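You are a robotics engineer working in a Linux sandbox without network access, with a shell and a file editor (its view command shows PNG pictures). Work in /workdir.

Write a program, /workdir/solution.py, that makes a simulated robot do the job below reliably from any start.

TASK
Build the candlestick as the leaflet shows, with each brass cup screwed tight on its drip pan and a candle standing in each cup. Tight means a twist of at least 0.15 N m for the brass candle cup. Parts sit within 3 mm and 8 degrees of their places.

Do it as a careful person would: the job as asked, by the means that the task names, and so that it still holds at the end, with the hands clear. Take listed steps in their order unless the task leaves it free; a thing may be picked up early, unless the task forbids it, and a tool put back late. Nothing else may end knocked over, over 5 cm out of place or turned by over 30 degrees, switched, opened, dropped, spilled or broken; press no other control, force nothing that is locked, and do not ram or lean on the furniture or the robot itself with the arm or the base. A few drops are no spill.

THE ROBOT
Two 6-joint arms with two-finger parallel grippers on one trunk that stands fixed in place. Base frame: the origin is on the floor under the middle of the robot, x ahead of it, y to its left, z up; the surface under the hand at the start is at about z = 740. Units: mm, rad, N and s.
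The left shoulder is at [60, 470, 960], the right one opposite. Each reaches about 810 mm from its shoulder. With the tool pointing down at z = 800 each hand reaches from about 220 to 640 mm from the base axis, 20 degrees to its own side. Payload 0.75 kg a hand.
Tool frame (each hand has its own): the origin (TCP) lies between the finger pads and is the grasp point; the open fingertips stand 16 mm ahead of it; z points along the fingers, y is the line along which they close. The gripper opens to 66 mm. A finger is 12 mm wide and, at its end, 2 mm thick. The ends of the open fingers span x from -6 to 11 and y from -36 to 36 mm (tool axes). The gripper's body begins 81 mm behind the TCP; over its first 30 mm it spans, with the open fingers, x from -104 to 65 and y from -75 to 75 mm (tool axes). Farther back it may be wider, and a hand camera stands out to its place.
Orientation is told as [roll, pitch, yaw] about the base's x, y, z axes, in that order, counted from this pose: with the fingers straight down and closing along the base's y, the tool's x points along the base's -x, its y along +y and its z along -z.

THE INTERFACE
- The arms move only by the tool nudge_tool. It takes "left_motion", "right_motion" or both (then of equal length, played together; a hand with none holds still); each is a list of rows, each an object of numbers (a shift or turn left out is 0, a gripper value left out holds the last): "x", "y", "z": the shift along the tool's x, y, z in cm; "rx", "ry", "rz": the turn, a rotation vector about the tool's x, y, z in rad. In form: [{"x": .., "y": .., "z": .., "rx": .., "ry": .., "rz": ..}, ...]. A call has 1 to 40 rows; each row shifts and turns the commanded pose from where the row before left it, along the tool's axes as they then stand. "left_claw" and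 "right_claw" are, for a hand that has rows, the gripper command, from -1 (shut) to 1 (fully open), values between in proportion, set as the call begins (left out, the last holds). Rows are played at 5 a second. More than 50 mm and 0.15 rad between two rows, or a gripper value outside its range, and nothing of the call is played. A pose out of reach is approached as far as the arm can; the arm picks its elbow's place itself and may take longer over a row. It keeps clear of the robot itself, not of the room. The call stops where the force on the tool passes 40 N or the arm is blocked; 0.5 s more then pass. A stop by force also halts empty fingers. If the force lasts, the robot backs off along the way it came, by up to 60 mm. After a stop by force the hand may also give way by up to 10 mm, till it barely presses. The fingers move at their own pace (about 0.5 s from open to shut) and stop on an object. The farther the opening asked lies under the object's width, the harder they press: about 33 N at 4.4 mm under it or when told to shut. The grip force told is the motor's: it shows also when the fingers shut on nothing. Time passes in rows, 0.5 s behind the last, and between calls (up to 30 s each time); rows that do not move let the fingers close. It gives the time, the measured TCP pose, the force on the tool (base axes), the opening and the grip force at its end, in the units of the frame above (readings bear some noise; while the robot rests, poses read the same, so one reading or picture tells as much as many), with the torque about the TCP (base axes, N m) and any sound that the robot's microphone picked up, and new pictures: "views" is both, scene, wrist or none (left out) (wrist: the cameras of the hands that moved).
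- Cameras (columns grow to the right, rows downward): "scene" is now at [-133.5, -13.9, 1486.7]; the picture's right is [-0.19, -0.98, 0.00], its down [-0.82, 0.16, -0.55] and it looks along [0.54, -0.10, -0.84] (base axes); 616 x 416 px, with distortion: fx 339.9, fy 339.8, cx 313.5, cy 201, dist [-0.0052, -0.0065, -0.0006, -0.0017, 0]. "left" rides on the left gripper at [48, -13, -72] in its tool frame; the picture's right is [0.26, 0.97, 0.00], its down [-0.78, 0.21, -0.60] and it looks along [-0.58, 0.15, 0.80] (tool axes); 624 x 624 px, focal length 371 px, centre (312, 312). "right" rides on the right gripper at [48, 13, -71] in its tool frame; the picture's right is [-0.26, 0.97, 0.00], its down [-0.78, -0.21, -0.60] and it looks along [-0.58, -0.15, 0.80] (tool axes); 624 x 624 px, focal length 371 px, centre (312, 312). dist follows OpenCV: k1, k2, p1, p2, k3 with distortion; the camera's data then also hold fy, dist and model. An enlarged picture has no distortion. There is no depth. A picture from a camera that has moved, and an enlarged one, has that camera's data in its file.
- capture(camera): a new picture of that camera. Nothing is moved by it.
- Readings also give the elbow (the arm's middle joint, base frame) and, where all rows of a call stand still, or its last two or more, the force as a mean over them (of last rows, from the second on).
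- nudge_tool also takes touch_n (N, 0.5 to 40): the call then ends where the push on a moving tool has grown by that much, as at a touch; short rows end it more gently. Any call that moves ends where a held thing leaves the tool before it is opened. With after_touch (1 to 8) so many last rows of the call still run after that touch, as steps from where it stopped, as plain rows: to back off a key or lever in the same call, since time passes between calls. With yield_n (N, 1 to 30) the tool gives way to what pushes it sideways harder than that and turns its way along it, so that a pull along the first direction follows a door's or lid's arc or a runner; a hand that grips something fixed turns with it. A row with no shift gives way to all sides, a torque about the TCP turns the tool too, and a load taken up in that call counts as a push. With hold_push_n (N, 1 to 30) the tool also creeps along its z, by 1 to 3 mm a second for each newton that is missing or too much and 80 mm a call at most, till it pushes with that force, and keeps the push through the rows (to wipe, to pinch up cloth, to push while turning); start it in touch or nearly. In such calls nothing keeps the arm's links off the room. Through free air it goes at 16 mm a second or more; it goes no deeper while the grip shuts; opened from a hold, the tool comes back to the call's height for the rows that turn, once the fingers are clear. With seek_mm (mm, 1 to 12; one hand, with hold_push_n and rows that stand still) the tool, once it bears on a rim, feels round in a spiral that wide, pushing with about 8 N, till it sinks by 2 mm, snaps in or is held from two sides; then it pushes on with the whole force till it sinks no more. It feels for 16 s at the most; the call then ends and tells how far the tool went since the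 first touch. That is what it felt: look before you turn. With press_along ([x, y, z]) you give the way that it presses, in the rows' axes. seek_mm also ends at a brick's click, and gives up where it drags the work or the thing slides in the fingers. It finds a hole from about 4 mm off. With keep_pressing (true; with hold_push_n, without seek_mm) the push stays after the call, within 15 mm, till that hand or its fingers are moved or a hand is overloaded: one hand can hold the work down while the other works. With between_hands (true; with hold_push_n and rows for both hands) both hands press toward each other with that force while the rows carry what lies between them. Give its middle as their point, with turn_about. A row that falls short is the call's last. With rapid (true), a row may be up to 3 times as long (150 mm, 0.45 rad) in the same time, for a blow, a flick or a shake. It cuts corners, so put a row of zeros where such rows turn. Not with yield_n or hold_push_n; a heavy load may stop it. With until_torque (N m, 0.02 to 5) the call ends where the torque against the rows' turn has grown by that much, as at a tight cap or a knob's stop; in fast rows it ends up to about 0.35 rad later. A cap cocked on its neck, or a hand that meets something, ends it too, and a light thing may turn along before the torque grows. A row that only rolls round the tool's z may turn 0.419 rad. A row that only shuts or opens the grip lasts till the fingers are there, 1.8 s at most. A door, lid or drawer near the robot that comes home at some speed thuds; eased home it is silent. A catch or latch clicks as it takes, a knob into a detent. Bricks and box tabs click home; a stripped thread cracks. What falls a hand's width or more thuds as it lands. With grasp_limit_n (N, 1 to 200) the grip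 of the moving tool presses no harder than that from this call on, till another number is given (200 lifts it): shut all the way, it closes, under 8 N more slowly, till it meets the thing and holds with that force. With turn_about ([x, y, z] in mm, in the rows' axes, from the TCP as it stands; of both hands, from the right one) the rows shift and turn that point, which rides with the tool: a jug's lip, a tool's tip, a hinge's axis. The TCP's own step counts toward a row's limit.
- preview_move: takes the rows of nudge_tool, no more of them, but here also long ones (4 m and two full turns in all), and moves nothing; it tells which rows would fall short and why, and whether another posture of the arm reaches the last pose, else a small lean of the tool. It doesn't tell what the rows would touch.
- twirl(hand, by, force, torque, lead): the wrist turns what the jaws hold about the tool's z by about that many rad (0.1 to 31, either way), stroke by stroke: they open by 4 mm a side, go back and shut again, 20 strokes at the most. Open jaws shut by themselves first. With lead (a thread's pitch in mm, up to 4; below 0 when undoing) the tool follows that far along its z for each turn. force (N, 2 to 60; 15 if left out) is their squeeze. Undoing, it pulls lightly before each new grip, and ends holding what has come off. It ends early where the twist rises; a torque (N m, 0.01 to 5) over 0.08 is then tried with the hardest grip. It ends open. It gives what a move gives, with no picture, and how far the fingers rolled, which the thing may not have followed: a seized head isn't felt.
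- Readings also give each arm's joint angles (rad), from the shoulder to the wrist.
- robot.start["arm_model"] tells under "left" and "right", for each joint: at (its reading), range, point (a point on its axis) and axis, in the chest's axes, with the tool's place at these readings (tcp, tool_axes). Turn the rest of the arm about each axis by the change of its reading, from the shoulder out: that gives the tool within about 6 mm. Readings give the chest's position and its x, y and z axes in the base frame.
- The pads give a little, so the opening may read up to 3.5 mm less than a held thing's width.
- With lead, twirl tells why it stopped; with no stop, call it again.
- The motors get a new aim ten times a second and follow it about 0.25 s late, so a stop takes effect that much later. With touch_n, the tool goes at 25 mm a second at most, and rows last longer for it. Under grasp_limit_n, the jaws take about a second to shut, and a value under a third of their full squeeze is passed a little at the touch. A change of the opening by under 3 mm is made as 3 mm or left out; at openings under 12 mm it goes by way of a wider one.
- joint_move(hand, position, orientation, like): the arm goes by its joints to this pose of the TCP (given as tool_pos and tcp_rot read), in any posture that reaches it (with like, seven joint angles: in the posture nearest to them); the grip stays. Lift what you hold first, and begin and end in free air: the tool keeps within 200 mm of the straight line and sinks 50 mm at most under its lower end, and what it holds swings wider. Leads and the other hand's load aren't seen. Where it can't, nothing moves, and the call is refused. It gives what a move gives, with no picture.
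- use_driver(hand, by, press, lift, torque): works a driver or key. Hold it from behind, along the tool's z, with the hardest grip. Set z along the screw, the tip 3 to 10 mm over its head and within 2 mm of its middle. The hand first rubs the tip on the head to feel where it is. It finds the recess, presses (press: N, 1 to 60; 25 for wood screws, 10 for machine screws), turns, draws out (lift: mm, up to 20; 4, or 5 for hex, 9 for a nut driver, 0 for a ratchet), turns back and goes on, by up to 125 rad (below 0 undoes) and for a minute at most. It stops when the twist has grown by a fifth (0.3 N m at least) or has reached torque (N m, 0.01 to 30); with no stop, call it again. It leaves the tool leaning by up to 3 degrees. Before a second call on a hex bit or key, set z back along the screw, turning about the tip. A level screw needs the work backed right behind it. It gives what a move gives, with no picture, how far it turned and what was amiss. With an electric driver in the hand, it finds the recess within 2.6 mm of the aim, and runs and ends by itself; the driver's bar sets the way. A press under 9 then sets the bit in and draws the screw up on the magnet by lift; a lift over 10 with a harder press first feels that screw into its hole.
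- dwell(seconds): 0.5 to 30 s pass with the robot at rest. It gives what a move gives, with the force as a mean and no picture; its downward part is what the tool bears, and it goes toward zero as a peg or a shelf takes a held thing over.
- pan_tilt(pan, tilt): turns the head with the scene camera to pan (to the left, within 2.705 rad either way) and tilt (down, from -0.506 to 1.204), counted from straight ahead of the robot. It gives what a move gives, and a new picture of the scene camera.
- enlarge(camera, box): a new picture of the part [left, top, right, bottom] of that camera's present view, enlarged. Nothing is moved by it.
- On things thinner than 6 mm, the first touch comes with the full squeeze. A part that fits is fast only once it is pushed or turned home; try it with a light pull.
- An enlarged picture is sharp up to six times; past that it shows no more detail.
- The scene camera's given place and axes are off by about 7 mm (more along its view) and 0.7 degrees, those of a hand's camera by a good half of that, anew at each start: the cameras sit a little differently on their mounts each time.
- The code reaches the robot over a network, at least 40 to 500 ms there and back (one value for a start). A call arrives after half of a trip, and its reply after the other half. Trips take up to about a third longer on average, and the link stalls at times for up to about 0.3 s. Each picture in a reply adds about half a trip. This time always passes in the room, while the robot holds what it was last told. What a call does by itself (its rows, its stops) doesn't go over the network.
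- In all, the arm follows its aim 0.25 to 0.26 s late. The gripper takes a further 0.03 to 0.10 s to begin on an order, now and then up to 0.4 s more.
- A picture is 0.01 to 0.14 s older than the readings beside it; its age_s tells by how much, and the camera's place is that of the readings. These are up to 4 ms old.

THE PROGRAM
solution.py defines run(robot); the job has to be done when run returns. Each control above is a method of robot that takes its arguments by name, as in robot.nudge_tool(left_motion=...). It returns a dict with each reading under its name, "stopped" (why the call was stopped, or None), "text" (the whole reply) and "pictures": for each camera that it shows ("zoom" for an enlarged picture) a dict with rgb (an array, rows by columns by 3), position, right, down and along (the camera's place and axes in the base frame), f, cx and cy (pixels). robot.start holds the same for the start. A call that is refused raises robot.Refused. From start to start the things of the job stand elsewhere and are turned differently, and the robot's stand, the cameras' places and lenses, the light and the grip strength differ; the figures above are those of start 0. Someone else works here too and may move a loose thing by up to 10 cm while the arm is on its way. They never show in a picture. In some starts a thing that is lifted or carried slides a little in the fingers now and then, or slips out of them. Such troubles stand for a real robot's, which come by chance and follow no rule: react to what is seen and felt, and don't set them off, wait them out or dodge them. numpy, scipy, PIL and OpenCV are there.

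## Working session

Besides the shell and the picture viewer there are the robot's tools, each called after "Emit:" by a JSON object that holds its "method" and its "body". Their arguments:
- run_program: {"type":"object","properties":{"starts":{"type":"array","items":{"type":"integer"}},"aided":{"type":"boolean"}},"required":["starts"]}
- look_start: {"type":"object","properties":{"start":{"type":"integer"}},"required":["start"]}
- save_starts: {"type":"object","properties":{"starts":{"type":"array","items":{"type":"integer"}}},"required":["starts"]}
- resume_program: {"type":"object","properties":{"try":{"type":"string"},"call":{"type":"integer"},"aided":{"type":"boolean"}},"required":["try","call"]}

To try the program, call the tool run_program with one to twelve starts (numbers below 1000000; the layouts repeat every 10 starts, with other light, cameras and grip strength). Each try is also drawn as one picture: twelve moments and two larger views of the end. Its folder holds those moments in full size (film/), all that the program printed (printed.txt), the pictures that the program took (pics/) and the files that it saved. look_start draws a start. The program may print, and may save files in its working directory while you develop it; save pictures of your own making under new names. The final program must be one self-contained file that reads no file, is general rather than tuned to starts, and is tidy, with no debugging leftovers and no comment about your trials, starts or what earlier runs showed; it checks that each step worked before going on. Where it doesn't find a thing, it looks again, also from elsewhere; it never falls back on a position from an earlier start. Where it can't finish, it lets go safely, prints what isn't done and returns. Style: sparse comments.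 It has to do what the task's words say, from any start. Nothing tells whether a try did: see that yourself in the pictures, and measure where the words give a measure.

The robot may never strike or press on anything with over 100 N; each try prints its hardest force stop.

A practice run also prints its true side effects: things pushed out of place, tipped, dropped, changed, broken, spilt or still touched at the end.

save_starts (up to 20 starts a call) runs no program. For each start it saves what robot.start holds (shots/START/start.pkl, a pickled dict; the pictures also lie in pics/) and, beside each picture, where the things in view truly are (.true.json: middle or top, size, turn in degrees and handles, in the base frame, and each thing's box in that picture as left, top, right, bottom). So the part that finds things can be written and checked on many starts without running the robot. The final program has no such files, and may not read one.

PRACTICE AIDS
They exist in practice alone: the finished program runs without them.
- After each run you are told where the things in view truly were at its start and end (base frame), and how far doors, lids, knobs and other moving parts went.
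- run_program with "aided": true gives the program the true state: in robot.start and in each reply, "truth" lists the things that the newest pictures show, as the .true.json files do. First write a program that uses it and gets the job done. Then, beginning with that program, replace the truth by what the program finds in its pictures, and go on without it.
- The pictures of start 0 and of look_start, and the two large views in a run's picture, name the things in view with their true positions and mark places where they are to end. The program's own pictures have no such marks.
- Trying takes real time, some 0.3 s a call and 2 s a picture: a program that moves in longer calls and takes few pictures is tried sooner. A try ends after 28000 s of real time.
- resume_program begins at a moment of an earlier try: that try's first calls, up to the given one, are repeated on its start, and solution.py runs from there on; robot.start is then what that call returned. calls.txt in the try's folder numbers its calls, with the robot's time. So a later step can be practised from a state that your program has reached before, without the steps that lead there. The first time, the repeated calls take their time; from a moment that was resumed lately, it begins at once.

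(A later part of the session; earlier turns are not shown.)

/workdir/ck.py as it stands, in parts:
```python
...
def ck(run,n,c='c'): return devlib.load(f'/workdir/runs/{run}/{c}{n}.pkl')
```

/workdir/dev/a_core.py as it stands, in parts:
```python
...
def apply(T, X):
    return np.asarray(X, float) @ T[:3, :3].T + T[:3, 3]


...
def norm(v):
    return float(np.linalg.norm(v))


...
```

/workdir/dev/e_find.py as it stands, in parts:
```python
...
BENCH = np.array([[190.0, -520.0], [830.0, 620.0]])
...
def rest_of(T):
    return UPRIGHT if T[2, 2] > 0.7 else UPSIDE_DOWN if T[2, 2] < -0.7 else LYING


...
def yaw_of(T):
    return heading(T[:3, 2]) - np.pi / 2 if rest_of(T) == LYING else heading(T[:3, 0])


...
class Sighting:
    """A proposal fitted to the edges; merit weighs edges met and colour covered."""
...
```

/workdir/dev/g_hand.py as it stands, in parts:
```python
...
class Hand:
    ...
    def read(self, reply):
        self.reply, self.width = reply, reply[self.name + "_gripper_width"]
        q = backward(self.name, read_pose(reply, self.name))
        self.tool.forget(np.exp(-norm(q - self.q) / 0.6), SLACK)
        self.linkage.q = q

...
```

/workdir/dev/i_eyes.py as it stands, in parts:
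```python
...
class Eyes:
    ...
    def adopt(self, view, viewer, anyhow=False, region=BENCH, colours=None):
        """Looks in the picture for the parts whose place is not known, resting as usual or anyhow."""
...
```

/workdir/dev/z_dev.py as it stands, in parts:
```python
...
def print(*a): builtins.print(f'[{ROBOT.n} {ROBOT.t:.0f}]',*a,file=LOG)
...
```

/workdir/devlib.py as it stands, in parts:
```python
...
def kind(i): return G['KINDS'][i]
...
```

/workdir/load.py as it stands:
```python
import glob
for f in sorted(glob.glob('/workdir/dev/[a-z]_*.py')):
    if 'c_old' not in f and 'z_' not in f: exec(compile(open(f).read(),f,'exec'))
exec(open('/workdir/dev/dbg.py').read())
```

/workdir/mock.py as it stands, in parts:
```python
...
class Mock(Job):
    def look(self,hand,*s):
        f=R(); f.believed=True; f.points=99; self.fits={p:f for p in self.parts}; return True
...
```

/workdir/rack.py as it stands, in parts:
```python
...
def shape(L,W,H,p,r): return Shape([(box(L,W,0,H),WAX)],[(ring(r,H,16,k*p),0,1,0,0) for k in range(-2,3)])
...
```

```bash
cd /workdir; cat dev/k_plan.py
```

```text
# ---------------------------------------------------------------- choosing the next move

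class Move:
    """A part is taken with a grasp and set down at `goal`, or fitted into `slot`, turned by `goal`."""

    def __init__(self, cost, hand=None, part=None, grasp=None, goal=None, slot=None):
        self.cost, self.hand, self.part, self.grasp, self.goal, self.slot = cost, hand, part, grasp, goal, slot

    def __bool__(self):
        return bool(np.isfinite(self.cost))

    def __lt__(self, other):
        return self.cost < other.cost


NO_MOVE = Move(np.inf)


def reach_of(hand, X):
    return np.linalg.norm(np.asarray(X)[..., :2] - SHOULDER[hand.name][:2], axis=-1)


def placed(T, X):
    """The points X for each of the frames T."""
    return T[:, None, :3, 3] + np.atleast_2d(X)[:, :3] @ T[:, :3, :3].transpose(0, 2, 1)


class Planner(Skills):
    def __init__(self, robot):
        super().__init__(robot)
        self.site, self.reserved, self.unrest = None, {}, 0.0
        self.random = np.random.default_rng(0)

    def loose(self, *kinds):
        return [p for kind in kinds or (LONG, SHORT, CANDLE, BALL, SPACER, PAN, CUP) for p in self.of_kind(kind) if p.known and not p.mounted]

    def pick_costs(self, hand, part, grasps, spheres=None):
        G, spheres = part.T @ grasps.G, self.obstacles(part) if spheres is None else spheres
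        cost = rate(hand, G, grasps, spheres, hover_over(part.kind, G, part.T), lifting=False)
        slide = overload(hand, G, grasps) * np.isfinite(cost)
        if slide.any():
            way, free = slideway(hand, part, spheres)
            slid = frames(G[:, :3, 3] + np.minimum(slide, free)[:, None] * way, G[:, :3, :3])
            cost = np.where(slide > 0, np.maximum(cost, rate(hand, slid, grasps, spheres, 30 * UP, wanted=slide > 0)) + 0.7 + slide / 50, cost)
        return cost + self.unrest * self.random.random(len(cost))

    # -- where the candlestick is to stand

    def planned_spheres(self, site, kind):
        """The candlestick as it will be by the time that the last part of this kind is fetched."""
        last = max(i for i, slot in enumerate(self.slots) if slot.kind is kind) + (kind.count > 1)
        return np.vstack([spheres_at(slot.kind, slot.planned(site)) for slot in self.slots[:last]])

    def track_gap(self, kind, T, site):
        """By how much parts at the frames T keep out of the way of the foot and of the growing candlestick."""
        X, margin = placed(T, kind.spheres), kind.spheres[:, 3] + (26 if kind is CANDLE else 12)
        built = self.planned_spheres(site, kind)
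        way = built[built[:, 2] - built[:, 3] < TABLE + kind.height + 45][::2]
        if not self.slots[0].done:
            way = np.vstack([way, balls(np.linspace(self.foot.T[:3, 3], site[:3, 3], 12), 64)])
        return (flat_gaps(X, way).min(2) - margin).min(1)

    def way_gap(self, kind, T, site):
        """The same, with room for the hand that fetches them."""
        built = self.planned_spheres(site, kind)
        grip = apply(resting(kind, UPRIGHT), UP * (kind.grip[0] + kind.grip[1]))[2]
        access = np.where(built[:, 2] + built[:, 3] > grip + 62, 78, 30 + kind.grip[2] / 2)
        return np.minimum(self.track_gap(kind, T, site), (flat_gaps(placed(T, kind.shape.middle)[:, 0], built) - access).min(1))

    def screwers(self, site):
        """For each cup's place, the hands that can stand upright over it."""
        able = {}
        for slot in self.slots:
            if slot.kind is CUP:
                X = apply(slot.planned(site), UP * (slot.entry + 30.5 + 24))
                G = [frame(X, rot_z(heading(X - SHOULDER[hand.name])) @ DOWNWARD) for hand in self.hands]
                able[slot] = [hand for hand, T in zip(self.hands, G) if hand.solve(T)[2] > (0.25 if self.slots[0].done else 0.38)]
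        return able

    def sites(self):
        """Places and turns for the foot from which every stud is within a hand's reach, the likeliest first."""
        cups = np.array([p.middle for p in self.loose(CUP)]).reshape(-1, 3)
        nearer = [(reach_of(hand, cups) < reach_of(other, cups) + 40).sum() for hand, other in (self.hands, self.hands[::-1])]
        rated = []
        for x, y, turn in grid(range(300, 406, 15), range(-125, 151, 25), np.radians(range(-90, 90, 15))):
            site = frame((x, y, TABLE), rot_z(heading(self.foot.T[:3, 0]) + turn))
            studs = np.array([slot.planned(site)[:3, 3] for slot in self.slots if slot.kind is CUP])
            able = list(self.screwers(site).values())
            if all(able) and studs[:, 0].min() > 240 and self.ground.carries(site[:3, 3], 72):
                strain = sum((np.maximum(reach_of(hand, studs) - 560, 0) ** 2).sum() for hand in self.hands) / 120 ** 2
                handed = sum(max(able.count([hand]) - n, 0) for hand, n in zip(self.hands, nearer))
                blocking = sum(self.way_gap(p.kind, p.T[None], site)[0] < 0 for p in self.loose() if p.kind is not CUP)
                if gap(self.planned_spheres(site, CANDLE), self.obstacles(self.foot, *self.loose())) > 15:
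                    rated.append((strain + 1.2 * handed + blocking + (wrap(turn, np.pi / 2) / 0.6) ** 2, site))
        kept = []
        for _, site in sorted(rated, key=lambda r: r[0]):
            if all(norm((site - K)[:2, 3]) > 40 or abs(wrap(heading(site[:3, 0]) - heading(K[:3, 0]), np.pi)) > 0.5 for K in kept):
                kept.append(site)
        return kept

    def choose_site(self):
        """Takes the site for which the whole job comes out cheapest on paper."""
        best, hits = (np.inf, None), 0
        for site in self.sites()[:24]:
            if hits < 5 and self.drags(site, self.obstacles(self.foot, *self.loose())):
                cost = self.rehearse(site, min(best[0] + 12, 400))
                best, hits = min(best, (cost, site), key=lambda b: b[0]), hits + np.isfinite(cost)
        if best[1] is None:
            raise Trouble("no place is found for the foot from which the job can be done")
        self.site, self.reserved = best[1], {}

    def rehearse(self, site, budget=400.0, standing=False):
        """The cost of the rest of the job, with the moves made only on paper."""
        saved = [(thing, dict(vars(thing))) for thing in self.parts + self.slots + [self]]
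        self.site, self.reserved, total, moved = site, {}, 0.0, []
        self.slots[0].done |= standing
        try:
            while not all(slot.done for slot in self.slots):
                move = self.plan()
                total += move.cost + 3
                moved.append(move.part)
                if total + 3 * sum(not slot.done for slot in self.slots[1:]) > budget or moved.count(move.part) > 5:
                    return np.inf
                part, slot = move.part, move.slot
                if part is self.foot:
                    part.local, slot.done = site, True
                elif slot:
                    part.parent, part.local, part.mounted = slot.carrier.part, slot.local @ frame(R=move.goal), True
                    slot.part, slot.done = part, True
                else:
                    part.local = rested(part.kind, move.goal)
            return total
        finally:
            for thing, state in saved:
                vars(thing).update(state)

    def drag_way(self, site):
        start = self.foot.T
        goal = site @ frame(R=rot_z(np.pi / 2 * np.round(heading(site[:3, :3].T @ start[:3, 0]) / (np.pi / 2))))
        return np.array([blend(start, goal, s) for s in np.linspace(0, 1, 9)])

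    def drags(self, site, spheres):
        """The ways of sliding the foot to the site, the best first."""
        grasps, way, moves = grasp_sets(FOOT, UPRIGHT)[0], self.drag_way(site), []
        for hand in self.hands:
            G = way[:, None] @ grasps.G
            q = hand.solve(G)
            spare = leeway(q).min(0)
            cost = np.where((spare > 0.02) & (np.abs(np.diff(q, axis=0)).max((0, 2)) < 0.45), 0.1 / (spare + 0.03), np.inf)
            cost += (grasps.table[:, 2] / 60) ** 2 + self.unrest * self.random.random(len(cost))
            for step in (0, 8, 4, 2, 6):
                hover = hover_over(FOOT, G[step], way[step]) * (step in (0, 8))
                cost += 0.2 * rate(hand, G[step], grasps, spheres, hover, wanted=np.isfinite(cost))
            moves += [Move(cost[i], hand, self.foot, grasps[i], way, self.slots[0]) for i in np.flatnonzero(np.isfinite(cost))]
        return sorted(moves)

    # -- clearing the site, standing cups up, bringing parts nearer

    def hands_for(self, part):
        """The hands that may fit the part; a cup has to stand where its hand can take it upright."""
        if part.kind is not CUP:
            return self.hands
        able = [hands for slot, hands in self.screwers(self.site).items() if slot.part is None]
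        cups = sorted(self.loose(CUP), key=lambda p: -p.middle[1])
        for hand, order in zip(self.hands, (cups, cups[::-1])):
            if order.index(part) < able.count([hand]):
                return [hand]
        return [hand for hand in self.hands if any(hand in hands for hands in able)] or self.hands

    def lack(self, part, T, hands, reach):
        """What is still to be done about a part at the frames T before it can be fitted."""
        beyond = np.min([reach_of(hand, placed(T, part.kind.shape.middle)[:, 0]) for hand in hands], 0) - reach
        lack = np.maximum(3.0 * (self.way_gap(part.kind, T, self.site) < 0), np.where(beyond > 0, 3.5 + beyond / 100, 0))
        return np.where(T[:, 2, 2] < -0.7, 12.0, np.where(T[:, 2, 2] < 0.7, 8.0, lack))

    def spots(self, part, rest):
        """Free places on the table, and how crowded each is."""
        kind, spheres = part.kind, self.obstacles(part)
        kept_free = [S for p, (T, S) in self.reserved.items() if p is not part and norm(p.T - T) < 15]
        X = grid(np.arange(235, 680, 18), np.arange(-430, 440, 18), [TABLE])
        X = X[self.ground.carries(X, 34) & (cKDTree(spheres[:, :2]).query(X[:, :2])[0] > 38)
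              & (np.min([reach_of(h, X) for h in self.hands], 0) > 230) & (np.linalg.norm((X - part.middle)[:, :2], axis=1) > 25 * (rest == rest_of(part.T) == UPRIGHT))]
        yaws = np.arange(0, np.pi, np.pi / 8) if kind.symmetry == 2 else np.arange(0, 2 * np.pi, np.pi / 4) if rest == LYING else [0]
        poses = np.array([resting(kind, rest, yaw=yaw) for yaw in yaws])
        X = X[::2 if len(yaws) > 1 else 1, None] * (1, 1, 0)
        T = frames(X + poses[:, :3, 3], poses[:, :3, :3]).reshape(-1, 4, 4)
        S = kind.spheres[::3] if len(kind.spheres) > 12 else kind.spheres
        points, tall = placed(T, S), spheres[:, 2] + spheres[:, 3] > TABLE + 50
        gaps = np.min([cKDTree(spheres[m, :2]).query(points[..., :2])[0] - extra for m, extra in ((~tall, 10), (tall, 18))], 0) - S[:, 3]
        ok = (gaps.min(1) > (14 if kind.symmetry == 2 else 22)) & self.ground.carries(points, 14).all(1)
        for room_needed in kept_free:
            ok &= (flat_gaps(points, room_needed).min(2) - S[:, 3]).min(1) > 0
        return T[ok], 2.5 * np.exp(-gaps.min(1)[ok] / 30) + 0.6 * ~self.ground.carries(T[ok, :3, 3], 65)

    def relay(self, part, hands, reach, sets, forced=False):
        """The best move that leaves the part better placed on the table."""
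        kind, rest_now, best = part.kind, rest_of(part.T), NO_MOVE
        picks = [(hand, grasps, self.pick_costs(hand, part, grasps)) for grasps in grasp_sets(kind, rest_now)[sets] for hand in self.hands]
        picks = [pick for pick in picks if np.isfinite(pick[2]).any()]
        spheres, now = self.obstacles(part), max(self.lack(part, part.T[None], hands, reach)[0], 7.0 * forced)
        for rest in {UPRIGHT: [UPRIGHT], LYING: [UPRIGHT, LYING], UPSIDE_DOWN: [LYING] * bool(kind.side)}[rest_now]:
            if best or not picks:
                break
            T, crowding = self.spots(part, rest)
            lack = self.lack(part, T, hands, reach)
            worth = np.where((lack < now - 0.4) | (rest == LYING), lack + crowding, np.inf) + np.linalg.norm(T[:, :3, 3] - part.T[:3, 3], axis=1) / 500
            worth += np.maximum(np.min([reach_of(hand, T[:, :3, 3]) for hand in hands], 0) - 520, 0) / 100
            if rest == LYING:
                worth += 3 * (self.track_gap(kind, T, self.site) < 0)
            for hand, grasps, first in picks:
                families = grasps.families(2 * (kind.symmetry == 2))
                wanted = np.isin(families, families[first < first.min() + 1.5 + 3 * (len(families) < 700)])
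                tried, hits = np.zeros((0, 4, 4)), 0
                for k in np.argsort(np.where(reach_of(hand, T[:, :3, 3]) < 730, worth, np.inf)):
                    if worth[k] + first.min() >= best.cost or hits > 5 or len(tried) > 90:
                        break
                    if (np.abs(tried - T[k]) * (60, 60, 60, 1)).max((1, 2), initial=0).min(initial=99) < 30:
                        continue
                    tried = np.concatenate([tried, T[k:k + 1]])
                    G = T[k] @ grasps.G
                    cost, i, j = best_pair(first, rate(hand, G, grasps, spheres, hover_over(kind, G, T[k]), wanted=wanted), families)
                    if rest == LYING and np.isfinite(cost):
                        cost += self.erecting_cost(kind, T[k], spheres, hands)
                    if np.isfinite(cost):
                        best, hits = min(best, Move(cost + worth[k], hand, part, grasps[i], G[j] @ inv(grasps.G[i]))), hits + 1
        return best

    def erecting_cost(self, kind, T, spheres, hands):
        """How well a part that lies at T can be taken for standing it up."""
        grasps = grasp_sets(kind, LYING)[0]
        steep = np.abs(grasps.table[:, 1]) < 60
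        return min(rate(h, T @ grasps.G, grasps, spheres, 45 * UP, wanted=steep).min() + 2 * (h not in hands) for h in self.hands)

    def shift(self, part, sets=slice(None)):
        return self.relay(part, self.hands_for(part), 570 if part.kind is CUP else 2000, sets, forced=True)

    def unblock(self, part, tries):
        """Moves a loose part that is in the way of one of the tries: (cost, hand, tool frames, opening)."""
        near, rated = [p for p in self.loose() if p is not part], []
        for cost, hand, G, opening in tries:
            blockers = [p for p in near if room(hand, hand.solve(G), opening, p.spheres).min() < 4]
            rated.append((cost + 3 * len(blockers), blockers, G))
        tried = set()
        for _, blockers, G in sorted(rated, key=lambda r: r[0]):
            self.reserved[part] = part.T, balls(placed(G, [(0, 0, 0), (0, 0, -90), (-70, 0, -120), (0, 0, -170)]).reshape(-1, 3), 85)
            for blocker in blockers if not tried.intersection(blockers) else ():
                move = self.shift(blocker, slice(1)) or self.shift(blocker, slice(1, None))
                if move:
                    return move
                tried.add(blocker)
        self.reserved.pop(part, None)
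        return NO_MOVE

    def free(self, part):
        """Moves a neighbour that keeps the hands from the part."""
        tries, fixed = [], self.obstacles(*self.loose())
        for extra, grasps in enumerate(grasp_sets(part.kind, rest_of(part.T))):
            for hand in self.hands:
                cost = self.pick_costs(hand, part, grasps, fixed)
                for i in np.argsort(cost)[:min(12, np.isfinite(cost).sum())]:
                    G = part.T @ grasps.G[i]
                    slide = overload(hand, G, grasps) * unit((SHOULDER[hand.name] - part.middle) * (1, 1, 0))
                    way = np.array([G, shifted(G, hover_over(part.kind, G, part.T)), shifted(G, 1.2 * slide)])
                    tries.append((cost[i] + 2 * extra, hand, way, grasps.opening))
        return self.unblock(part, tries)

    def improve(self, wants, forced=False):
        """A move for the first of the wants (part, hands, reach) that can be met, by the plainest means."""
        for sets in (slice(1), slice(1, None), None):
            for part, hands, reach in wants:
                move = self.relay(part, hands, reach, sets, forced) if sets else self.free(part)
                if move:
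                    return move
        return NO_MOVE

    def tidy(self):
        """A move towards a clear site with all cups upright, and then the foot's own move."""
        wants = [(p, self.hands_for(p), 570 if p.kind is CUP else 2000) for p in self.loose()]
        wants = [want for want in wants if self.lack(want[0], want[0].T[None], *want[1:])[0] > 0]
        move = self.improve(sorted(wants, key=lambda w: (w[0].kind is CUP) * (1000 * rest_of(w[0].T) + w[0].middle[0])))
        if move or any(self.track_gap(p.kind, p.T[None], self.site)[0] < -5 for p, _, _ in wants):
            return move
        return min(self.drags(self.site, self.obstacles(self.foot)), default=NO_MOVE) or self.unblock(self.foot, [
            (m.cost, m.hand, m.goal[::2] @ m.grasp.G, m.grasp.opening) for m in self.drags(self.site, self.obstacles(self.foot, *self.loose()))[:12]])

    # -- building

    def place_costs(self, hand, slot, grasps, spheres, between):
        lift = {BALL: 36, LONG: 8}.get(slot.kind, 0)
        return rate(hand, slot.T @ frame(UP * lift) @ grasps.G, grasps, spheres, UP * (slot.entry + 24 - lift), between,
                    np.abs(grasps.table[:, 1]) < (1 if slot.kind is CUP else 46))

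    def fitting(self, slots):
        """A move that fills one of these places, or that helps towards it."""
        kind, best, least, able = slots[0].kind, NO_MOVE, np.inf, []
        grasps, parts = grasp_sets(kind, UPRIGHT)[0], self.loose(kind)
        picks = [(hand, p, self.pick_costs(hand, p, grasps)) for p in parts if rest_of(p.T) == UPRIGHT for hand in self.hands_for(p)]
        for slot in slots:
            costs = {hand: self.place_costs(hand, slot, grasps, *self.around(slot.T)) for hand in self.hands}
            costs = {hand: cost for hand, cost in costs.items() if np.isfinite(cost).any()}
            able += list(costs)
            for hand, part, first in (pick for pick in picks if pick[0] in costs):
                cost, i, j = best_pair(first, costs[hand], grasps.families(kind.symmetry))
                order = slot.T[2, 3] / 12 - reach_of(hand, slot.T[:3, 3]) / 40 + 10 * len(costs) * (kind is CUP) + 0.3 * (hand.name in self.parked)
                if cost + order < least:
                    on_axis = frame(hand.flange.local[:3, 3] * (1, 1, 0) * (kind is CUP))
                    best = Move(cost, hand, part, grasps[i]._replace(G=grasps.G[i] @ on_axis), (grasps.G[j] @ inv(grasps.G[i]))[:3, :3], slot)
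                    least = cost + order
        if best:
            return best
        wants = [(p, [hand for hand in self.hands_for(p) if hand in able], 540) for p in parts]
        wants = [want for want in wants if want[1]]
        return self.improve(wants) or self.improve(wants, forced=True) or self.clear_slot(slots, grasps)

    def clear_slot(self, slots, grasps):
        """Moves a loose part that keeps the hands from the candlestick."""
        tries = []
        for slot in slots:
            for hand in self.hands:
                cost = self.place_costs(hand, slot, grasps, *self.around(slot.T, *self.loose()))
                tries += [(cost[i], hand, slot.T @ grasps.G[i:i + 1], grasps.opening) for i in np.argsort(cost)[:min(8, np.isfinite(cost).sum())]]
        return self.unblock(self.foot, tries)

    def plan(self):
        open_slots = [slot for slot in self.slots if not slot.done]
        return self.tidy() if open_slots[0].kind is FOOT else self.fitting([slot for slot in open_slots if slot.kind is open_slots[0].kind])
```

```bash
cd /workdir; cat dev/l_job.py dev/z_dev.py; cat build.py; cat ta.py
```

```text
# ---------------------------------------------------------------- the job

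class Job(Planner):
    def __init__(self, robot):
        super().__init__(robot)
        self.inspected, self.dragged = set(), 0

    def begin(self):
        for hand in self.hands:
            lifted = hand.line(hand.T, raised(hand, hand.T, 1050))
            hand.follow(np.vstack([lifted, hand.solve(self.parking(hand))]))
            self.parked.add(hand.name)
        view = self.overview()
        colours = Colours(view)
        self.adopt(view, self.scene, colours=colours)
        self.map_ground(view, colours)
        for hand in self.hands:
            self.calibrate(hand)
        if self.lost():
            self.search()
            view = self.survey()
            self.map_ground(view, Colours(view))
        self.begun = True

    def calibrate(self, hand):
        side, checks = np.sign(SHOULDER[hand.name][1]), 0
        for x, y, turn, lean in ((400, 130, 0.0, 0.0), (420, 280, 1.3, -0.35), (400, 200, -1.5, -0.4)):
            X = np.array([x, side * y, 985.0])
            goal = frame(X, rot_z(heading(X - SHOULDER[hand.name]) + side * turn) @ rot_y(lean) @ DOWNWARD)
            self.travel(hand, raised(hand, goal, 985), 44, look=True)
            checks += self.check_fingers(hand, View.of(hand.reply["pictures"][hand.name]))
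            self.look(hand)
        if not checks:
            raise Trouble("the %s camera does not see its fingers" % hand.name)

    # -- finding what is lost

    def survey(self):
        """Checks the loose parts with the scene camera, and looks for the lost ones."""
        for hand in self.hands:
            self.park(hand)
        view, before, armed = self.overview(), self.foot.T, bool(self.slots[2].part)
        colours = Colours(view)
        if armed:
            self.find_candlestick(view, colours)
        for part in self.loose() + [self.foot] * (self.foot.known and not armed):
            fit = self.measure(view, self.scene, part, least=0.4)
            part.known = fit.points < 25 or fit.share > 0.25
        self.adopt(view, self.scene, True, colours=colours)
        if not armed:
            self.keep_turn(before)
        for slot in self.slots[-5:]:
            if slot.done and self.foot.known:
                slot.done = self.measure(view, self.scene, slot.part, least=0.4).share > 0.25 or slot in self.inspected
        self.doubtful = False
        return view

    def peer(self, X, turn=0.0):
        """Brings a hand's camera over the point; gives that hand."""
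        hand = min(self.hands, key=lambda h: reach_of(h, X))
        az = heading(X - SHOULDER[hand.name]) + turn
        above = frame(X * (1, 1, 0) - 80 * flat(az) + UP * TABLE, rot_z(az) @ DOWNWARD)
        self.travel(hand, raised(hand, above, 1010 if self.slots[-5].part else 960), 66, look=True)
        return hand

    def search(self):
        last = [p.middle for p in self.lost() if p.T[2, 3] > 0]
        self.survey()
        places = [(X, turn) for turn in (0, 1.2) for X in last] + [(self.foot.middle, turn) for turn in (-1.2, 1.2) if self.foot.known]
        for X, turn in places + [(X, 0) for X in grid((620, 460, 300), (-330, -110, 110, 330), [TABLE])]:
            if self.lost():
                hand = self.peer(X, turn)
                self.look(hand)
                self.adopt(self.view, hand.camera, True, np.clip([X[:2] - 220, X[:2] + 220], *BENCH))
        if self.lost():
            raise Trouble("the %s is not found" % self.lost()[0].kind.name)

    # -- working through the leaflet

    def drag(self, hand, way):
        grip = inv(self.foot.local)
        hand.follow(np.vstack([hand.line(a @ grip, b @ grip) for a, b in zip(way, way[1:])]), 0.3, free=False)
        for _ in range(3):
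            miss = (way[-1] - self.foot.T)[:3, 3] * (1, 1, 0)
            if norm(miss) > 4:
                hand.step(hand.solve(shifted(hand.T, miss)) - hand.q)
        self.dragged += 1
        self.leave(hand)

    def check_site(self):
        """Decides whether the foot stays where it stands, and else where it is to go."""
        foot_slot = self.slots[0]
        if self.slots[1].part:
            self.site = self.foot.T
        elif self.site is None or foot_slot.done and norm((self.foot.T - self.site)[:2, 3]) > 15:
            foot_slot.done = False
            self.choose_site()
        elif not foot_slot.done and self.dragged:
            self.keep_turn(self.site)
            able = all(self.screwers(self.foot.T).values())
            if able and (self.dragged > 2 or self.rehearse(self.foot.T, standing=True) < np.inf):
                self.site, foot_slot.done = self.foot.T, True
            elif norm((self.foot.T - self.site)[:2, 3]) < 10:
                self.choose_site()

    def inspect(self, slot):
        """Looks closely at a part that may not sit in its place, and finishes it or gives it up as loose."""
        part = slot.part
        self.inspected.add(slot)
        for turn in (0.0, 0.9, -0.9):
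            part.loosen(variances(0.5, 0.5, 2, 0.02, 0.02, 0))
            hand = self.peer(part.middle, turn)
            if self.look(hand, part):
                break
        else:
            self.check_candlestick()
            self.lose(self.unmount(slot), "is not on the candlestick")
        if part.kind is CUP and norm((inv(slot.local) @ part.local)[:2, 3]) < 2.5:
            hand = min(self.screwers(self.foot.T)[slot] or self.hands, key=lambda h: reach_of(h, part.middle))
            over = apply(part.T, UP * (CUP.height + 32))
            self.travel(hand, frame(over, rot_z(heading(over - SHOULDER[hand.name])) @ DOWNWARD), 40)
            self.tighten(hand, slot)
        elif slot.seated():
            slot.done = True
        else:
            self.unmount(slot)

    def carry_out(self, move):
        hand, part, slot = move.hand, move.part, move.slot
        if not self.pick(hand, part, move.grasp):
            self.unrest += 0.3
            return
        if part is self.foot:
            self.drag(hand, move.goal)
        elif slot is None:
            self.set_down(hand, move.goal)
        else:
            try:
                (self.screw_on if part.kind is CUP else self.fit_on)(hand, slot, move.goal)
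            finally:
                if not part.known and norm((part.T - slot.T)[:2, 3]) < 12:
                    self.mount(part, slot, move.goal)
        self.unrest = 0.0

    def step(self):
        """Does the next piece of work; false when all is done."""
        for hand in self.hands:
            if self.unrest and hand.name not in self.parked:
                self.recover(hand)
        if self.lost() or self.doubtful:
            self.search()
        for slot in self.slots[1:]:
            if slot.part and not slot.done:
                self.inspect(slot)
        if all(slot.done for slot in self.slots):
            self.survey()
            return not all(slot.done for slot in self.slots)
        self.ground.refresh(self.scene.T)
        self.check_site()
        move = self.plan()
        if not move:
            self.site = self.site if self.slots[0].done else None
            self.doubtful = True
            raise Trouble("no way is found to go on")
        self.carry_out(move)
        return True

    def recover(self, hand):
        """Frees a hand after a mishap; what it still holds goes back where it came from."""
        if hand.held:
            hand.grip(0)
            self.feel_hold(hand)
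        if hand.held and (hand.held is self.foot or norm((hand.held.T - hand.origin)[:3, 3]) < 9):
            hand.ease()
            self.leave(hand)
        self.retreat(hand)
        if hand.held:
            self.set_down(hand, hand.origin)

    def work(self):
        for _ in range(130):
            try:
                if not self.step():
                    return
            except Trouble as trouble:
                print("Trying again: %s." % trouble)
                self.unrest += 1
                if self.unrest > 9:
                    raise

    def finish(self):
        """Sets down what is still held, takes the hands away and tells what is not done."""
        for hand in self.hands:
            for _ in range(3 * (hand.name not in self.parked and self.ground is not None)):
                try:
                    self.recover(hand)
                    self.park(hand)
                    break
                except Trouble as trouble:
                    print("While clearing the hands: %s." % trouble)
        missing = [slot.kind.name for slot in self.slots[1:] if not slot.done]
        print("Not done: %s." % ", ".join(missing) if missing else "The candlestick is built.")


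def run(robot):
    job = Job(robot)
    try:
        job.begin()
        job.work()
    except (Trouble, robot.Refused) as trouble:
        print("Stopping: %s." % trouble)
    job.finish()

# ================= DEV =================
import sys, os, time, pickle, traceback, builtins
sys.path.insert(0,'/workdir')
import devlib
devlib.G=globals()
np.set_printoptions(suppress=True,linewidth=200,precision=1)
LOG=open('log.txt','w',buffering=1)
def print(*a): builtins.print(f'[{ROBOT.n} {ROBOT.t:.0f}]',*a,file=LOG)
class Proxy:
    def __init__(s,r): s.r=r; s.start=r.start; s.Refused=r.Refused; s.n=RESUME[1] if RESUME else 0; s.t=r.start.get('time_s',0); s.truth=r.start.get('truth',[])
    def __getattr__(s,name):
        f=getattr(s.r,name)
        def call(**k):
            r=f(**k); s.n+=1; s.t=r.get('time_s',s.t)
            if r.get('truth'): s.truth=r['truth']
            extra=[l for l in r['text'].split('\n') if not l.startswith(('left','right','chest','head','time_s','stops so far'))]
            if extra and name not in('enlarge','capture','pan_tilt') and any('picture' not in l and 'torque grew' not in l for l in extra): print('  TEXT',name,' | '.join(extra)[:700])
            return r
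        return call
def truth_of(p):
    key={'foot':'candlestick foot','candle':'beeswax','cup':'cup','long arm':'long','short arm':'short'}.get(p.kind.name,p.kind.name)
    ts=[t for t in ROBOT.truth if key in t['name']]
    if not ts: return None
    t=min(ts,key=lambda t:norm(np.array(t['centre'])-p.middle))
    return t if norm(np.array(t['centre'])-p.middle)<45 else None
def overlay(job,hand,name):
    v=job.view; img=(255*(v.rgb/255.)**0.7).astype(np.uint8)
    for p,f in job.fits.items():
        line=Outline(v,[(p.kind.shape,f.T)]+overlapping(v,p.kind.shape,f.T,job.bodies(hand.camera,p)),1,5)
        for q in line.uv: cv2.circle(img,(int(q[0]*16),int(q[1]*16)),14,(0,255,0) if f.believed else (255,0,0),-1,cv2.LINE_AA,4)
    cv2.putText(img,name,(4,16),0,.6,(255,255,0),2); cv2.imwrite(f'o{name}.jpg',img[...,::-1])
def wrap_method(cls,name,after=None,before=None):
    f=getattr(cls,name)
    def g(self,*a,**k):
        if before: before(self,*a,**k)
        r=f(self,*a,**k)
        if after: after(self,r,*a,**k)
        return r
    setattr(cls,name,g)
def before_look(job,hand,*sought):
    job.prior={p:inv(hand.T)@p.T for p in sought}
    pic=hand.reply.get('pictures',{}).get(hand.name)
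    if KEEP and pic is not None:
        h,g=job.__dict__.pop('view',None),job.ground; job.ground=None; job.fits=None; w=job.wide; job.wide=None
        other=[(o,o.reply) for o in job.hands if o is not hand]
        for o,r in other: o.reply={k:v for k,v in r.items() if k!='pictures'}
        devlib.save((job,hand,sought),f'k{ROBOT.n}.pkl'); job.ground=g; job.wide=w
def after_look(job,r,hand,*sought):
    out=[]
    for p,f in job.fits.items():
        s=f"{p.kind.name[:3]}{f.share:.2f}{'' if f.believed else '!'}"
        if p in sought:
            d=untwist(inv(job.prior[p])@inv(hand.T)@p.T); R=p.T[:3,:3]; s+=f"/{f.count} d{R@d[:3]} r{np.degrees(R@d[3:])}"
            t=truth_of(p)
            if t and TRUTH: s+=f" e{p.middle-t['centre']}"+(f"y{np.degrees(wrap(heading(p.T[:3,0])-np.radians(t['yaw']),2*np.pi/p.kind.symmetry)):.0f}" if p.kind.symmetry else '')+(f"t{t['tilt']}" if t['tilt'] not in(0,90) else '')
        out.append(s)
    print('  look',hand.name[0],' '.join(out)); overlay(job,hand,str(ROBOT.n))
wrap_method(Eyes,'look',after_look,before_look)
MOVES=open('moves.txt','w',buffering=1)
def before_follow(h,*a,**k): h.q0=h.q.copy(); h.side0=h.side.copy()
def after_follow(h,r,path,pace=1,opening=None,look=False,free=True):
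    if free: builtins.print(HANDS.index(h.name),KINDS.index(h.held.kind) if h.held else -1,pace,*h.side0,*h.side,*np.r_[h.q0,h.q,backward(h.name,h.command),path[-1]].round(5),file=MOVES)
    if VERBOSE:
        d=untwist(inv(h.pose(np.array(path[-1])))@h.T); print('    mv',h.name[0],h.T[:3,3],'miss',h.T[:3,:3]@d[:3],'F',np.array(h.reply[h.name+'_ft_force']),'w',h.width,'' if free else 'contact')
wrap_method(Hand,'follow',after_follow,before_follow)
wrap_method(Hand,'grip',lambda h,r,*a,**k:print('  grip',a[0],'->',r,h.reply[h.name+'_grip_force']))
def before_sink(h,point,target,*a,**k): h.dbg=[target-apply(h.T,point)]; h.dbgp=(point,target)
STEPF=open('steps.txt','w',buffering=1)
def before_step(h,dq,**k): h.q0=h.q.copy(); h.side0=h.side.copy(); h.u0=backward(h.name,h.command)
def after_step(h,r,dq,**k):
    builtins.print(ROBOT.n,HANDS.index(h.name),KINDS.index(h.held.kind) if h.held else -1,*h.side0,*h.side,*np.r_[h.q0,h.q,h.u0,backward(h.name,h.command),dq].round(5),file=STEPF)
    if getattr(h,'dbgp',None): h.dbg.append(h.dbgp[1]-apply(h.T,h.dbgp[0]))
def after_sink(h,r,*a,**k): print('  sink',r,' '.join('%.1f,%.1f,%.1f'%tuple(-m) for m in h.dbg),'Fz',h.reply[h.name+'_ft_force'][2]); h.dbgp=None
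wrap_method(Hand,'sink',after_sink,before_sink); wrap_method(Hand,'step',after_step,before_step)
wrap_method(Skills,'pick',None,lambda j,h,p,g:print('PICK',h.name,p.kind.name,'rest',rest_of(p.T),p.middle,'open',g.opening,'tilt',round(np.degrees(np.arccos(np.clip(-(p.T@g.G)[2,2],-1,1)))),'q',h.solve(p.T@g.G)))
wrap_method(Hand,'roll',lambda h,r,a,*x,**k:print('  roll',round(a,2),'->',h.q[5].round(2),'M',round(h.felt_twist(),2),(h.reply['stopped'] or '')[:12]))
wrap_method(Skills,'screw_on',None,lambda j,h,s,sp:print('SCREW',s.T[:3,3]))
wrap_method(Skills,'set_down',None,lambda j,h,g:print('DOWN',g[:3,3],'rest',rest_of(g)))
wrap_method(Skills,'fit_on',None,lambda j,h,s,sp:print('FIT',s.kind.name,s.T[:3,3]))
wrap_method(Skills,'height_over',lambda j,r,p,s:print('  height',round(r,1),'lateral',apply(inv(s.T),p.T[:3,3])[:2]))
wrap_method(Skills,'settle',lambda j,r,h,s:print('  seated',(lambda e:(e[:3],np.degrees(e[3:])))(untwist(inv(s.local)@s.part.local))))
wrap_method(Job,'inspect',None,lambda j,s:print('INSPECT',s.kind.name,s.T[:3,3]))
wrap_method(Job,'recover',None,lambda j,h:print('RECOVER',h.name,h.held and h.held.kind.name))
wrap_method(Job,'peer',None,lambda j,X,*a:print('PEER',X,a))
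wrap_method(Planner,'rehearse',lambda j,r,site,*a,**k:print('  rehearse',site[:2,3],round(np.degrees(heading(site[:3,0]))),round(r,0),f'cpu {time.process_time():.0f}'))
wrap_method(Eyes,'check_fingers',lambda j,r,h,v:print('  fingers',r,inv(h.camera.local)[:3,3]))
wrap_method(Job,'choose_site',lambda j,r:print('SITE',j.site[:2,3],round(np.degrees(heading(j.site[:3,0])))))
wrap_method(Job,'calibrate',lambda j,r,h:print('  bias',1000*h.linkage.bias[:6],h.linkage.bias[6:],'flange',h.flange.local[:3,3]))
wrap_method(Eyes,'adopt',lambda j,r,*a,**k:print('  adopt: unknown',[p.kind.name for p in j.parts if not p.known]))
def after_overview(job,v): cv2.imwrite(f's{ROBOT.n}.jpg',v.rgb[...,::-1]); pickle.dump((v.rgb,v.f,v.c,v.T),open(f's{ROBOT.n}.pkl','wb'))
wrap_method(Eyes,'overview',after_overview)
class Enough(BaseException): pass
def checkpoint(job):
    job.view=job.fits=None
    for h in job.hands: h.reply={k:v for k,v in h.reply.items() if k!='pictures'}
    job.wide._layers=None; devlib.save(job,f'c{ROBOT.n}.pkl'); print('STEP',f'cpu {time.process_time():.0f}')
    job.steps=getattr(job,'steps',0)+1
    if job.steps>STEPS: raise Enough()
wrap_method(Job,'step',None,checkpoint)
def run(robot):
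    global ROBOT
    ROBOT=Proxy(robot); job=None
    try:
        try:
            if RESUME:
                job=devlib.load(f'/workdir/runs/{RESUME[0]}/c{RESUME[1]}.pkl'); job.steps=0
            else:
                job=Job(ROBOT); job.begin()
            main(job)
        except Trouble as e: print('Stopping:',e)
        job.finish()
    except Enough: pass
    except BaseException:
        print(traceback.format_exc()[-1200:])
    builtins.print('calls',ROBOT.n,'cpu',round(time.process_time()),'undone',sum(not s.done for s in job.slots))
def main(job): job.work()
import glob,sys
opts=dict(RESUME=None,STEPS=99,VERBOSE=0,KEEP=1,TRUTH=1); extra=''
for a in sys.argv[1:]:
    if '=' in a: k,v=a.split('=',1); opts[k]=eval(v) if k!='RESUME' else (v.split(':')[0],int(v.split(':')[1]))
    elif a!='final': extra+=open(a).read()
s=''.join(open(f).read()+'\n' for f in sorted(glob.glob('/workdir/dev/[a-y]_*.py')) if 'c_old' not in f).rstrip('\n')+'\n'
if 'final' not in sys.argv: s+=''.join(f'{k}={v!r}\n' for k,v in opts.items())+open('/workdir/dev/z_dev.py').read()+extra
compile(s,'solution.py','exec'); open('/workdir/solution.py','w').write(s); print(len(s.split('\n')),'lines')
exec(open('ck.py').read())
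import glob,time
for run in sys.argv[1:]:
  done=set(); bad=[]; n_ok=0; tt=0
  for f in sorted(glob.glob(f'runs/{run}/k*.pkl'),key=lambda f:int(f.split('/k')[-1][:-4])):
    n=int(f.split('/k')[-1][:-4]); job,hand,sought=ck(run,n,'k')
    if len(sought)!=1 or sought[0].parent is not None: continue
    part=sought[0]; key=(part.kind.name,tuple((part.middle/15).round()),hand.name)
    if key in done: continue
    done.add(key); job.begun=False
    seen=job.look(hand,part); T0=part.T; X=part.middle; share=job.fits[part].share
    part.known=False; t=time.process_time(); job.adopt(job.view,hand.camera,True,np.clip([X[:2]-140,X[:2]+140],*BENCH)); tt=max(tt,time.process_time()-t)
    d=norm(part.middle-X); ok=part.known and d<2.5 and rest_of(part.T)==rest_of(T0) and (rest_of(T0)!=LYING or part.T[:3,2]@T0[:3,2]>0.98)
    if ok: n_ok+=1
    else: print(run,n,part.kind.name,'seen',seen,round(share,2),'rest',rest_of(T0),'->',rest_of(part.T) if part.known else None,round(d,1),flush=True)
  print(run,'ok',n_ok,'slowest',round(tt,1))
```

```bash
cd /workdir; cat ck.py ta2.py sub.py devlib.py lg.sh mk.sh
```

```text
exec(open('/workdir/load.py').read())
import devlib
devlib.G=globals(); ROBOT=None
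np.set_printoptions(suppress=True,linewidth=200,precision=2)
def ck(run,n,c='c'): return devlib.load(f'/workdir/runs/{run}/{c}{n}.pkl')
exec(open('ck.py').read())
import time,cProfile,pstats
ims=[]
for a in sys.argv[1:]:
    run,n=a.split(':'); job,hand,sought=ck('021_start'+run,int(n),'k'); part=sought[0]; job.begun=False
    job.look(hand,part); X=part.middle; v=job.view; f=job.fits[part]
    line=Outline(v,[(part.kind.shape,f.T)]+overlapping(v,part.kind.shape,f.T,job.bodies(hand.camera,part)),1,5); off,w=find_edges(v,line,2*1.3)
    u=v.project(X); k=3; M=np.array([[k,0,240-k*u[0]+1],[0,k,240-k*u[1]+1]]); im=cv2.warpAffine((255*(v.rgb/255.)**.7).astype(np.uint8),M,(480,480),flags=cv2.INTER_CUBIC)
    for q,o,ww in zip(line.uv,off,w): cv2.circle(im,tuple(np.round(M@np.r_[q,1]).astype(int).tolist()),2,(0,255,0) if abs(o)<1.2 and ww>.3 else (255,0,0) if ww>.3 else (0,0,255),-1)
    cv2.putText(im,a+' %.2f'%f.share,(4,16),0,.6,(255,255,0),2); ims.append(im)
    if a==sys.argv[-1]:
        part.known=False; pr=cProfile.Profile(); pr.enable(); job.adopt(v,hand.camera,True,np.clip([X[:2]-140,X[:2]+140],*BENCH)); pr.disable(); pstats.Stats(pr).sort_stats('cumtime').print_stats(10)
ims+=[ims[0]*0]*(-len(ims)%3)
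cv2.imwrite('m.png',np.vstack([np.hstack(ims[i:i+3]) for i in range(0,len(ims),3)])[...,::-1])
def sub(p,*pairs):
    s=open(p).read()
    for a,b in pairs:
        assert a in s,(p,a)
        s=s.replace(a,b)
    open(p,'w').write(s)
def between(p,a,b):
    s=open(p).read(); i=s.index(a); return s[i:s.index(b,i)] if b else s[i:]
import pickle, io
G={}
def lookup(name): return G[name]
def kind(i): return G['KINDS'][i]
class P(pickle.Pickler):
    def reducer_override(s,o):
        if isinstance(o,type) and G.get(o.__name__) is o and o.__name__ not in('Rotation','CubicSpline','cKDTree'): return lookup,(o.__name__,)
        if type(o).__name__=='Kind': return kind,(G['KINDS'].index(o),)
        if type(o).__name__=='Proxy': return lookup,('ROBOT',)
        return NotImplemented
def save(o,f):
    with open(f,'wb') as h: P(h).dump(o)
def load(f):
    G['Grasp'].__new__.__defaults__=(0.03,)
    o=pickle.load(open(f,'rb')); job=o[0] if isinstance(o,tuple) else o
    for h in job.hands: h.__dict__.setdefault('strength',G['STRENGTH'])
    for p in job.parts: p.__dict__.setdefault('vague',False)
    job.__dict__.setdefault('begun',True); job.__dict__.setdefault('dragged',0)
    return o
#!/bin/bash
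# brief log
grep -v "stops so far: [0-9]*, the hardest at [0-9]* N$\|  grip\|    mv\|STEP\|roll -" runs/$1/log.txt | sed -E 's/(\] e\[[^]]*\][yt0-9-]*|r\[[^]]*\])( [a-z]{3}[01]\.[0-9]{2}!?)+$/\1/; s/ r\[[^]]*\]//g; s/  +/ /g; s/^\[([0-9]+) [0-9]+\]/\1/; s/sink (True|False) ([^ ]+) .* ([^ ]+ [^ ]+ Fz)/sink \1 \2 .. \3/' | cut -c1-${2:-170}
export OMP_NUM_THREADS=1 OPENBLAS_NUM_THREADS=1
(O=mock_a.png timeout 570 python3 mock.py $1 > mock_a.txt 2>&1 & O=mock_b.png timeout 570 python3 mock.py $2 > mock_b.txt 2>&1; wait); cat mock_a.txt mock_b.txt
```

```bash
cd /workdir; cat > ta3.py <<'EOF'
exec(open('ck.py').read())
import time
for a in sys.argv[1:]:
    run,n=a.split(':'); job,hand,sought=ck('021_start'+run,int(n),'k'); part=sought[0]; job.begun=False
    job.look(hand,part); X=part.middle; v=job.view; T0=part.T
    S=[]; init=Sighting.__init__
    def rec(s,*a): init(s,*a); S.append(s)
    Sighting.__init__=rec
    part.known=False; t=time.process_time(); job.adopt(v,hand.camera,True,np.clip([X[:2]-140,X[:2]+140],*BENCH)); Sighting.__init__=init
    print(a,part.kind.name,'rest',rest_of(T0),'yaw',round(yaw_of(T0),2),'share',round(job.fits[part].share,2),job.fits[part].count,'cpu',round(time.process_time()-t,1),len(S))
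    for s in sorted(S,key=lambda s:-s.merit)[:7]:
        print('   rest',rest_of(s.T),'yaw %.2f d %.1f merit %.2f share %.2f count %d/%d fill %.2f seen %.2f'%(yaw_of(s.T),norm(apply(s.T,s.kind.shape.middle)-X),s.merit,s.fit.share,s.fit.count,s.fit.points,s.fill,s.seen))
EOF
export OMP_NUM_THREADS=1; python3 ta3.py 6:55 8:39 8:96 3:165 6:1033
```

```text
6:55 cup rest 0 yaw -2.87 share 0.64 88 cpu 0.8 10
   rest 2 yaw 0.00 d 3.8 merit 0.52 share 0.61 count 33/54 fill 0.86 seen 1.00
   rest 2 yaw 0.00 d 3.8 merit 0.52 share 0.61 count 33/54 fill 0.86 seen 1.00
   rest 0 yaw 0.00 d 1.0 merit 0.51 share 0.51 count 66/130 fill 0.82 seen 1.00
   rest 0 yaw 0.00 d 1.0 merit 0.51 share 0.51 count 66/130 fill 0.82 seen 1.00
   rest 1 yaw -0.94 d 9.1 merit 0.29 share 0.29 count 23/78 fill 0.68 seen 1.00
   rest 1 yaw -0.94 d 9.1 merit 0.29 share 0.29 count 23/78 fill 0.68 seen 1.00
   rest 1 yaw -1.44 d 7.5 merit 0.28 share 0.28 count 22/78 fill 0.69 seen 1.00
8:39 pan rest 0 yaw -0.0 share 0.71 190 cpu 0.6 10
   rest 2 yaw 0.00 d 1.4 merit 0.62 share 0.73 count 72/98 fill 0.86 seen 1.00
   rest 2 yaw 0.00 d 1.4 merit 0.62 share 0.73 count 72/98 fill 0.86 seen 1.00
   rest 2 yaw 0.00 d 1.4 merit 0.61 share 0.72 count 68/95 fill 0.86 seen 1.00
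   rest 2 yaw 0.00 d 1.4 merit 0.61 share 0.72 count 68/95 fill 0.86 seen 1.00
   rest 0 yaw 0.00 d 0.6 merit 0.49 share 0.49 count 132/269 fill 0.82 seen 1.00
   rest 0 yaw 0.00 d 0.6 merit 0.49 share 0.49 count 132/269 fill 0.82 seen 1.00
   rest 2 yaw 0.00 d 47.8 merit 0.06 share 0.09 count 5/53 fill 0.56 seen 0.79
8:96 cup rest 1 yaw 0.02 share 0.79 130 cpu 0.9 16
   rest 1 yaw 0.01 d 4.5 merit 0.38 share 0.38 count 54/143 fill 0.91 seen 1.00
   rest 1 yaw 0.01 d 4.5 merit 0.38 share 0.38 count 54/143 fill 0.91 seen 1.00
   rest 1 yaw -3.15 d 3.5 merit 0.38 share 0.38 count 23/61 fill 0.95 seen 1.00
   rest 1 yaw -3.15 d 3.5 merit 0.38 share 0.38 count 23/61 fill 0.95 seen 1.00
   rest 1 yaw -3.00 d 3.4 merit 0.20 share 0.20 count 12/60 fill 0.89 seen 1.00
   rest 1 yaw -3.00 d 3.4 merit 0.20 share 0.20 count 12/60 fill 0.89 seen 1.00
   rest 2 yaw -0.00 d 14.1 merit 0.19 share 0.24 count 17/70 fill 0.64 seen 1.00
3:165 foot rest 0 yaw 0.02 share 0.76 161 cpu 0.8 4
   rest 0 yaw -0.07 d 0.6 merit 0.70 share 0.70 count 151/217 fill 0.80 seen 0.99
   rest 0 yaw -0.07 d 0.6 merit 0.70 share 0.70 count 151/217 fill 0.80 seen 0.99
   rest 0 yaw 0.46 d 17.0 merit 0.24 share 0.29 count 60/209 fill 0.58 seen 0.99
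   rest 0 yaw 0.46 d 17.0 merit 0.24 share 0.29 count 60/209 fill 0.58 seen 0.99
6:1033 cup rest 1 yaw -1.25 share 0.17 13 cpu 1.1 20
   rest 0 yaw -0.00 d 5.7 merit 0.65 share 0.65 count 86/133 fill 0.91 seen 1.00
   rest 0 yaw -0.00 d 5.7 merit 0.65 share 0.65 count 86/133 fill 0.91 seen 1.00
   rest 2 yaw 0.00 d 7.9 merit 0.60 share 0.70 count 38/54 fill 0.94 seen 1.00
   rest 2 yaw 0.00 d 7.9 merit 0.60 share 0.70 count 38/54 fill 0.94 seen 1.00
   rest 1 yaw -0.94 d 9.9 merit 0.30 share 0.30 count 23/77 fill 0.79 seen 1.00
   rest 1 yaw -0.94 d 9.9 merit 0.30 share 0.30 count 23/77 fill 0.79 seen 1.00
   rest 1 yaw -0.51 d 9.8 merit 0.30 share 0.30 count 22/74 fill 0.78 seen 1.00
```

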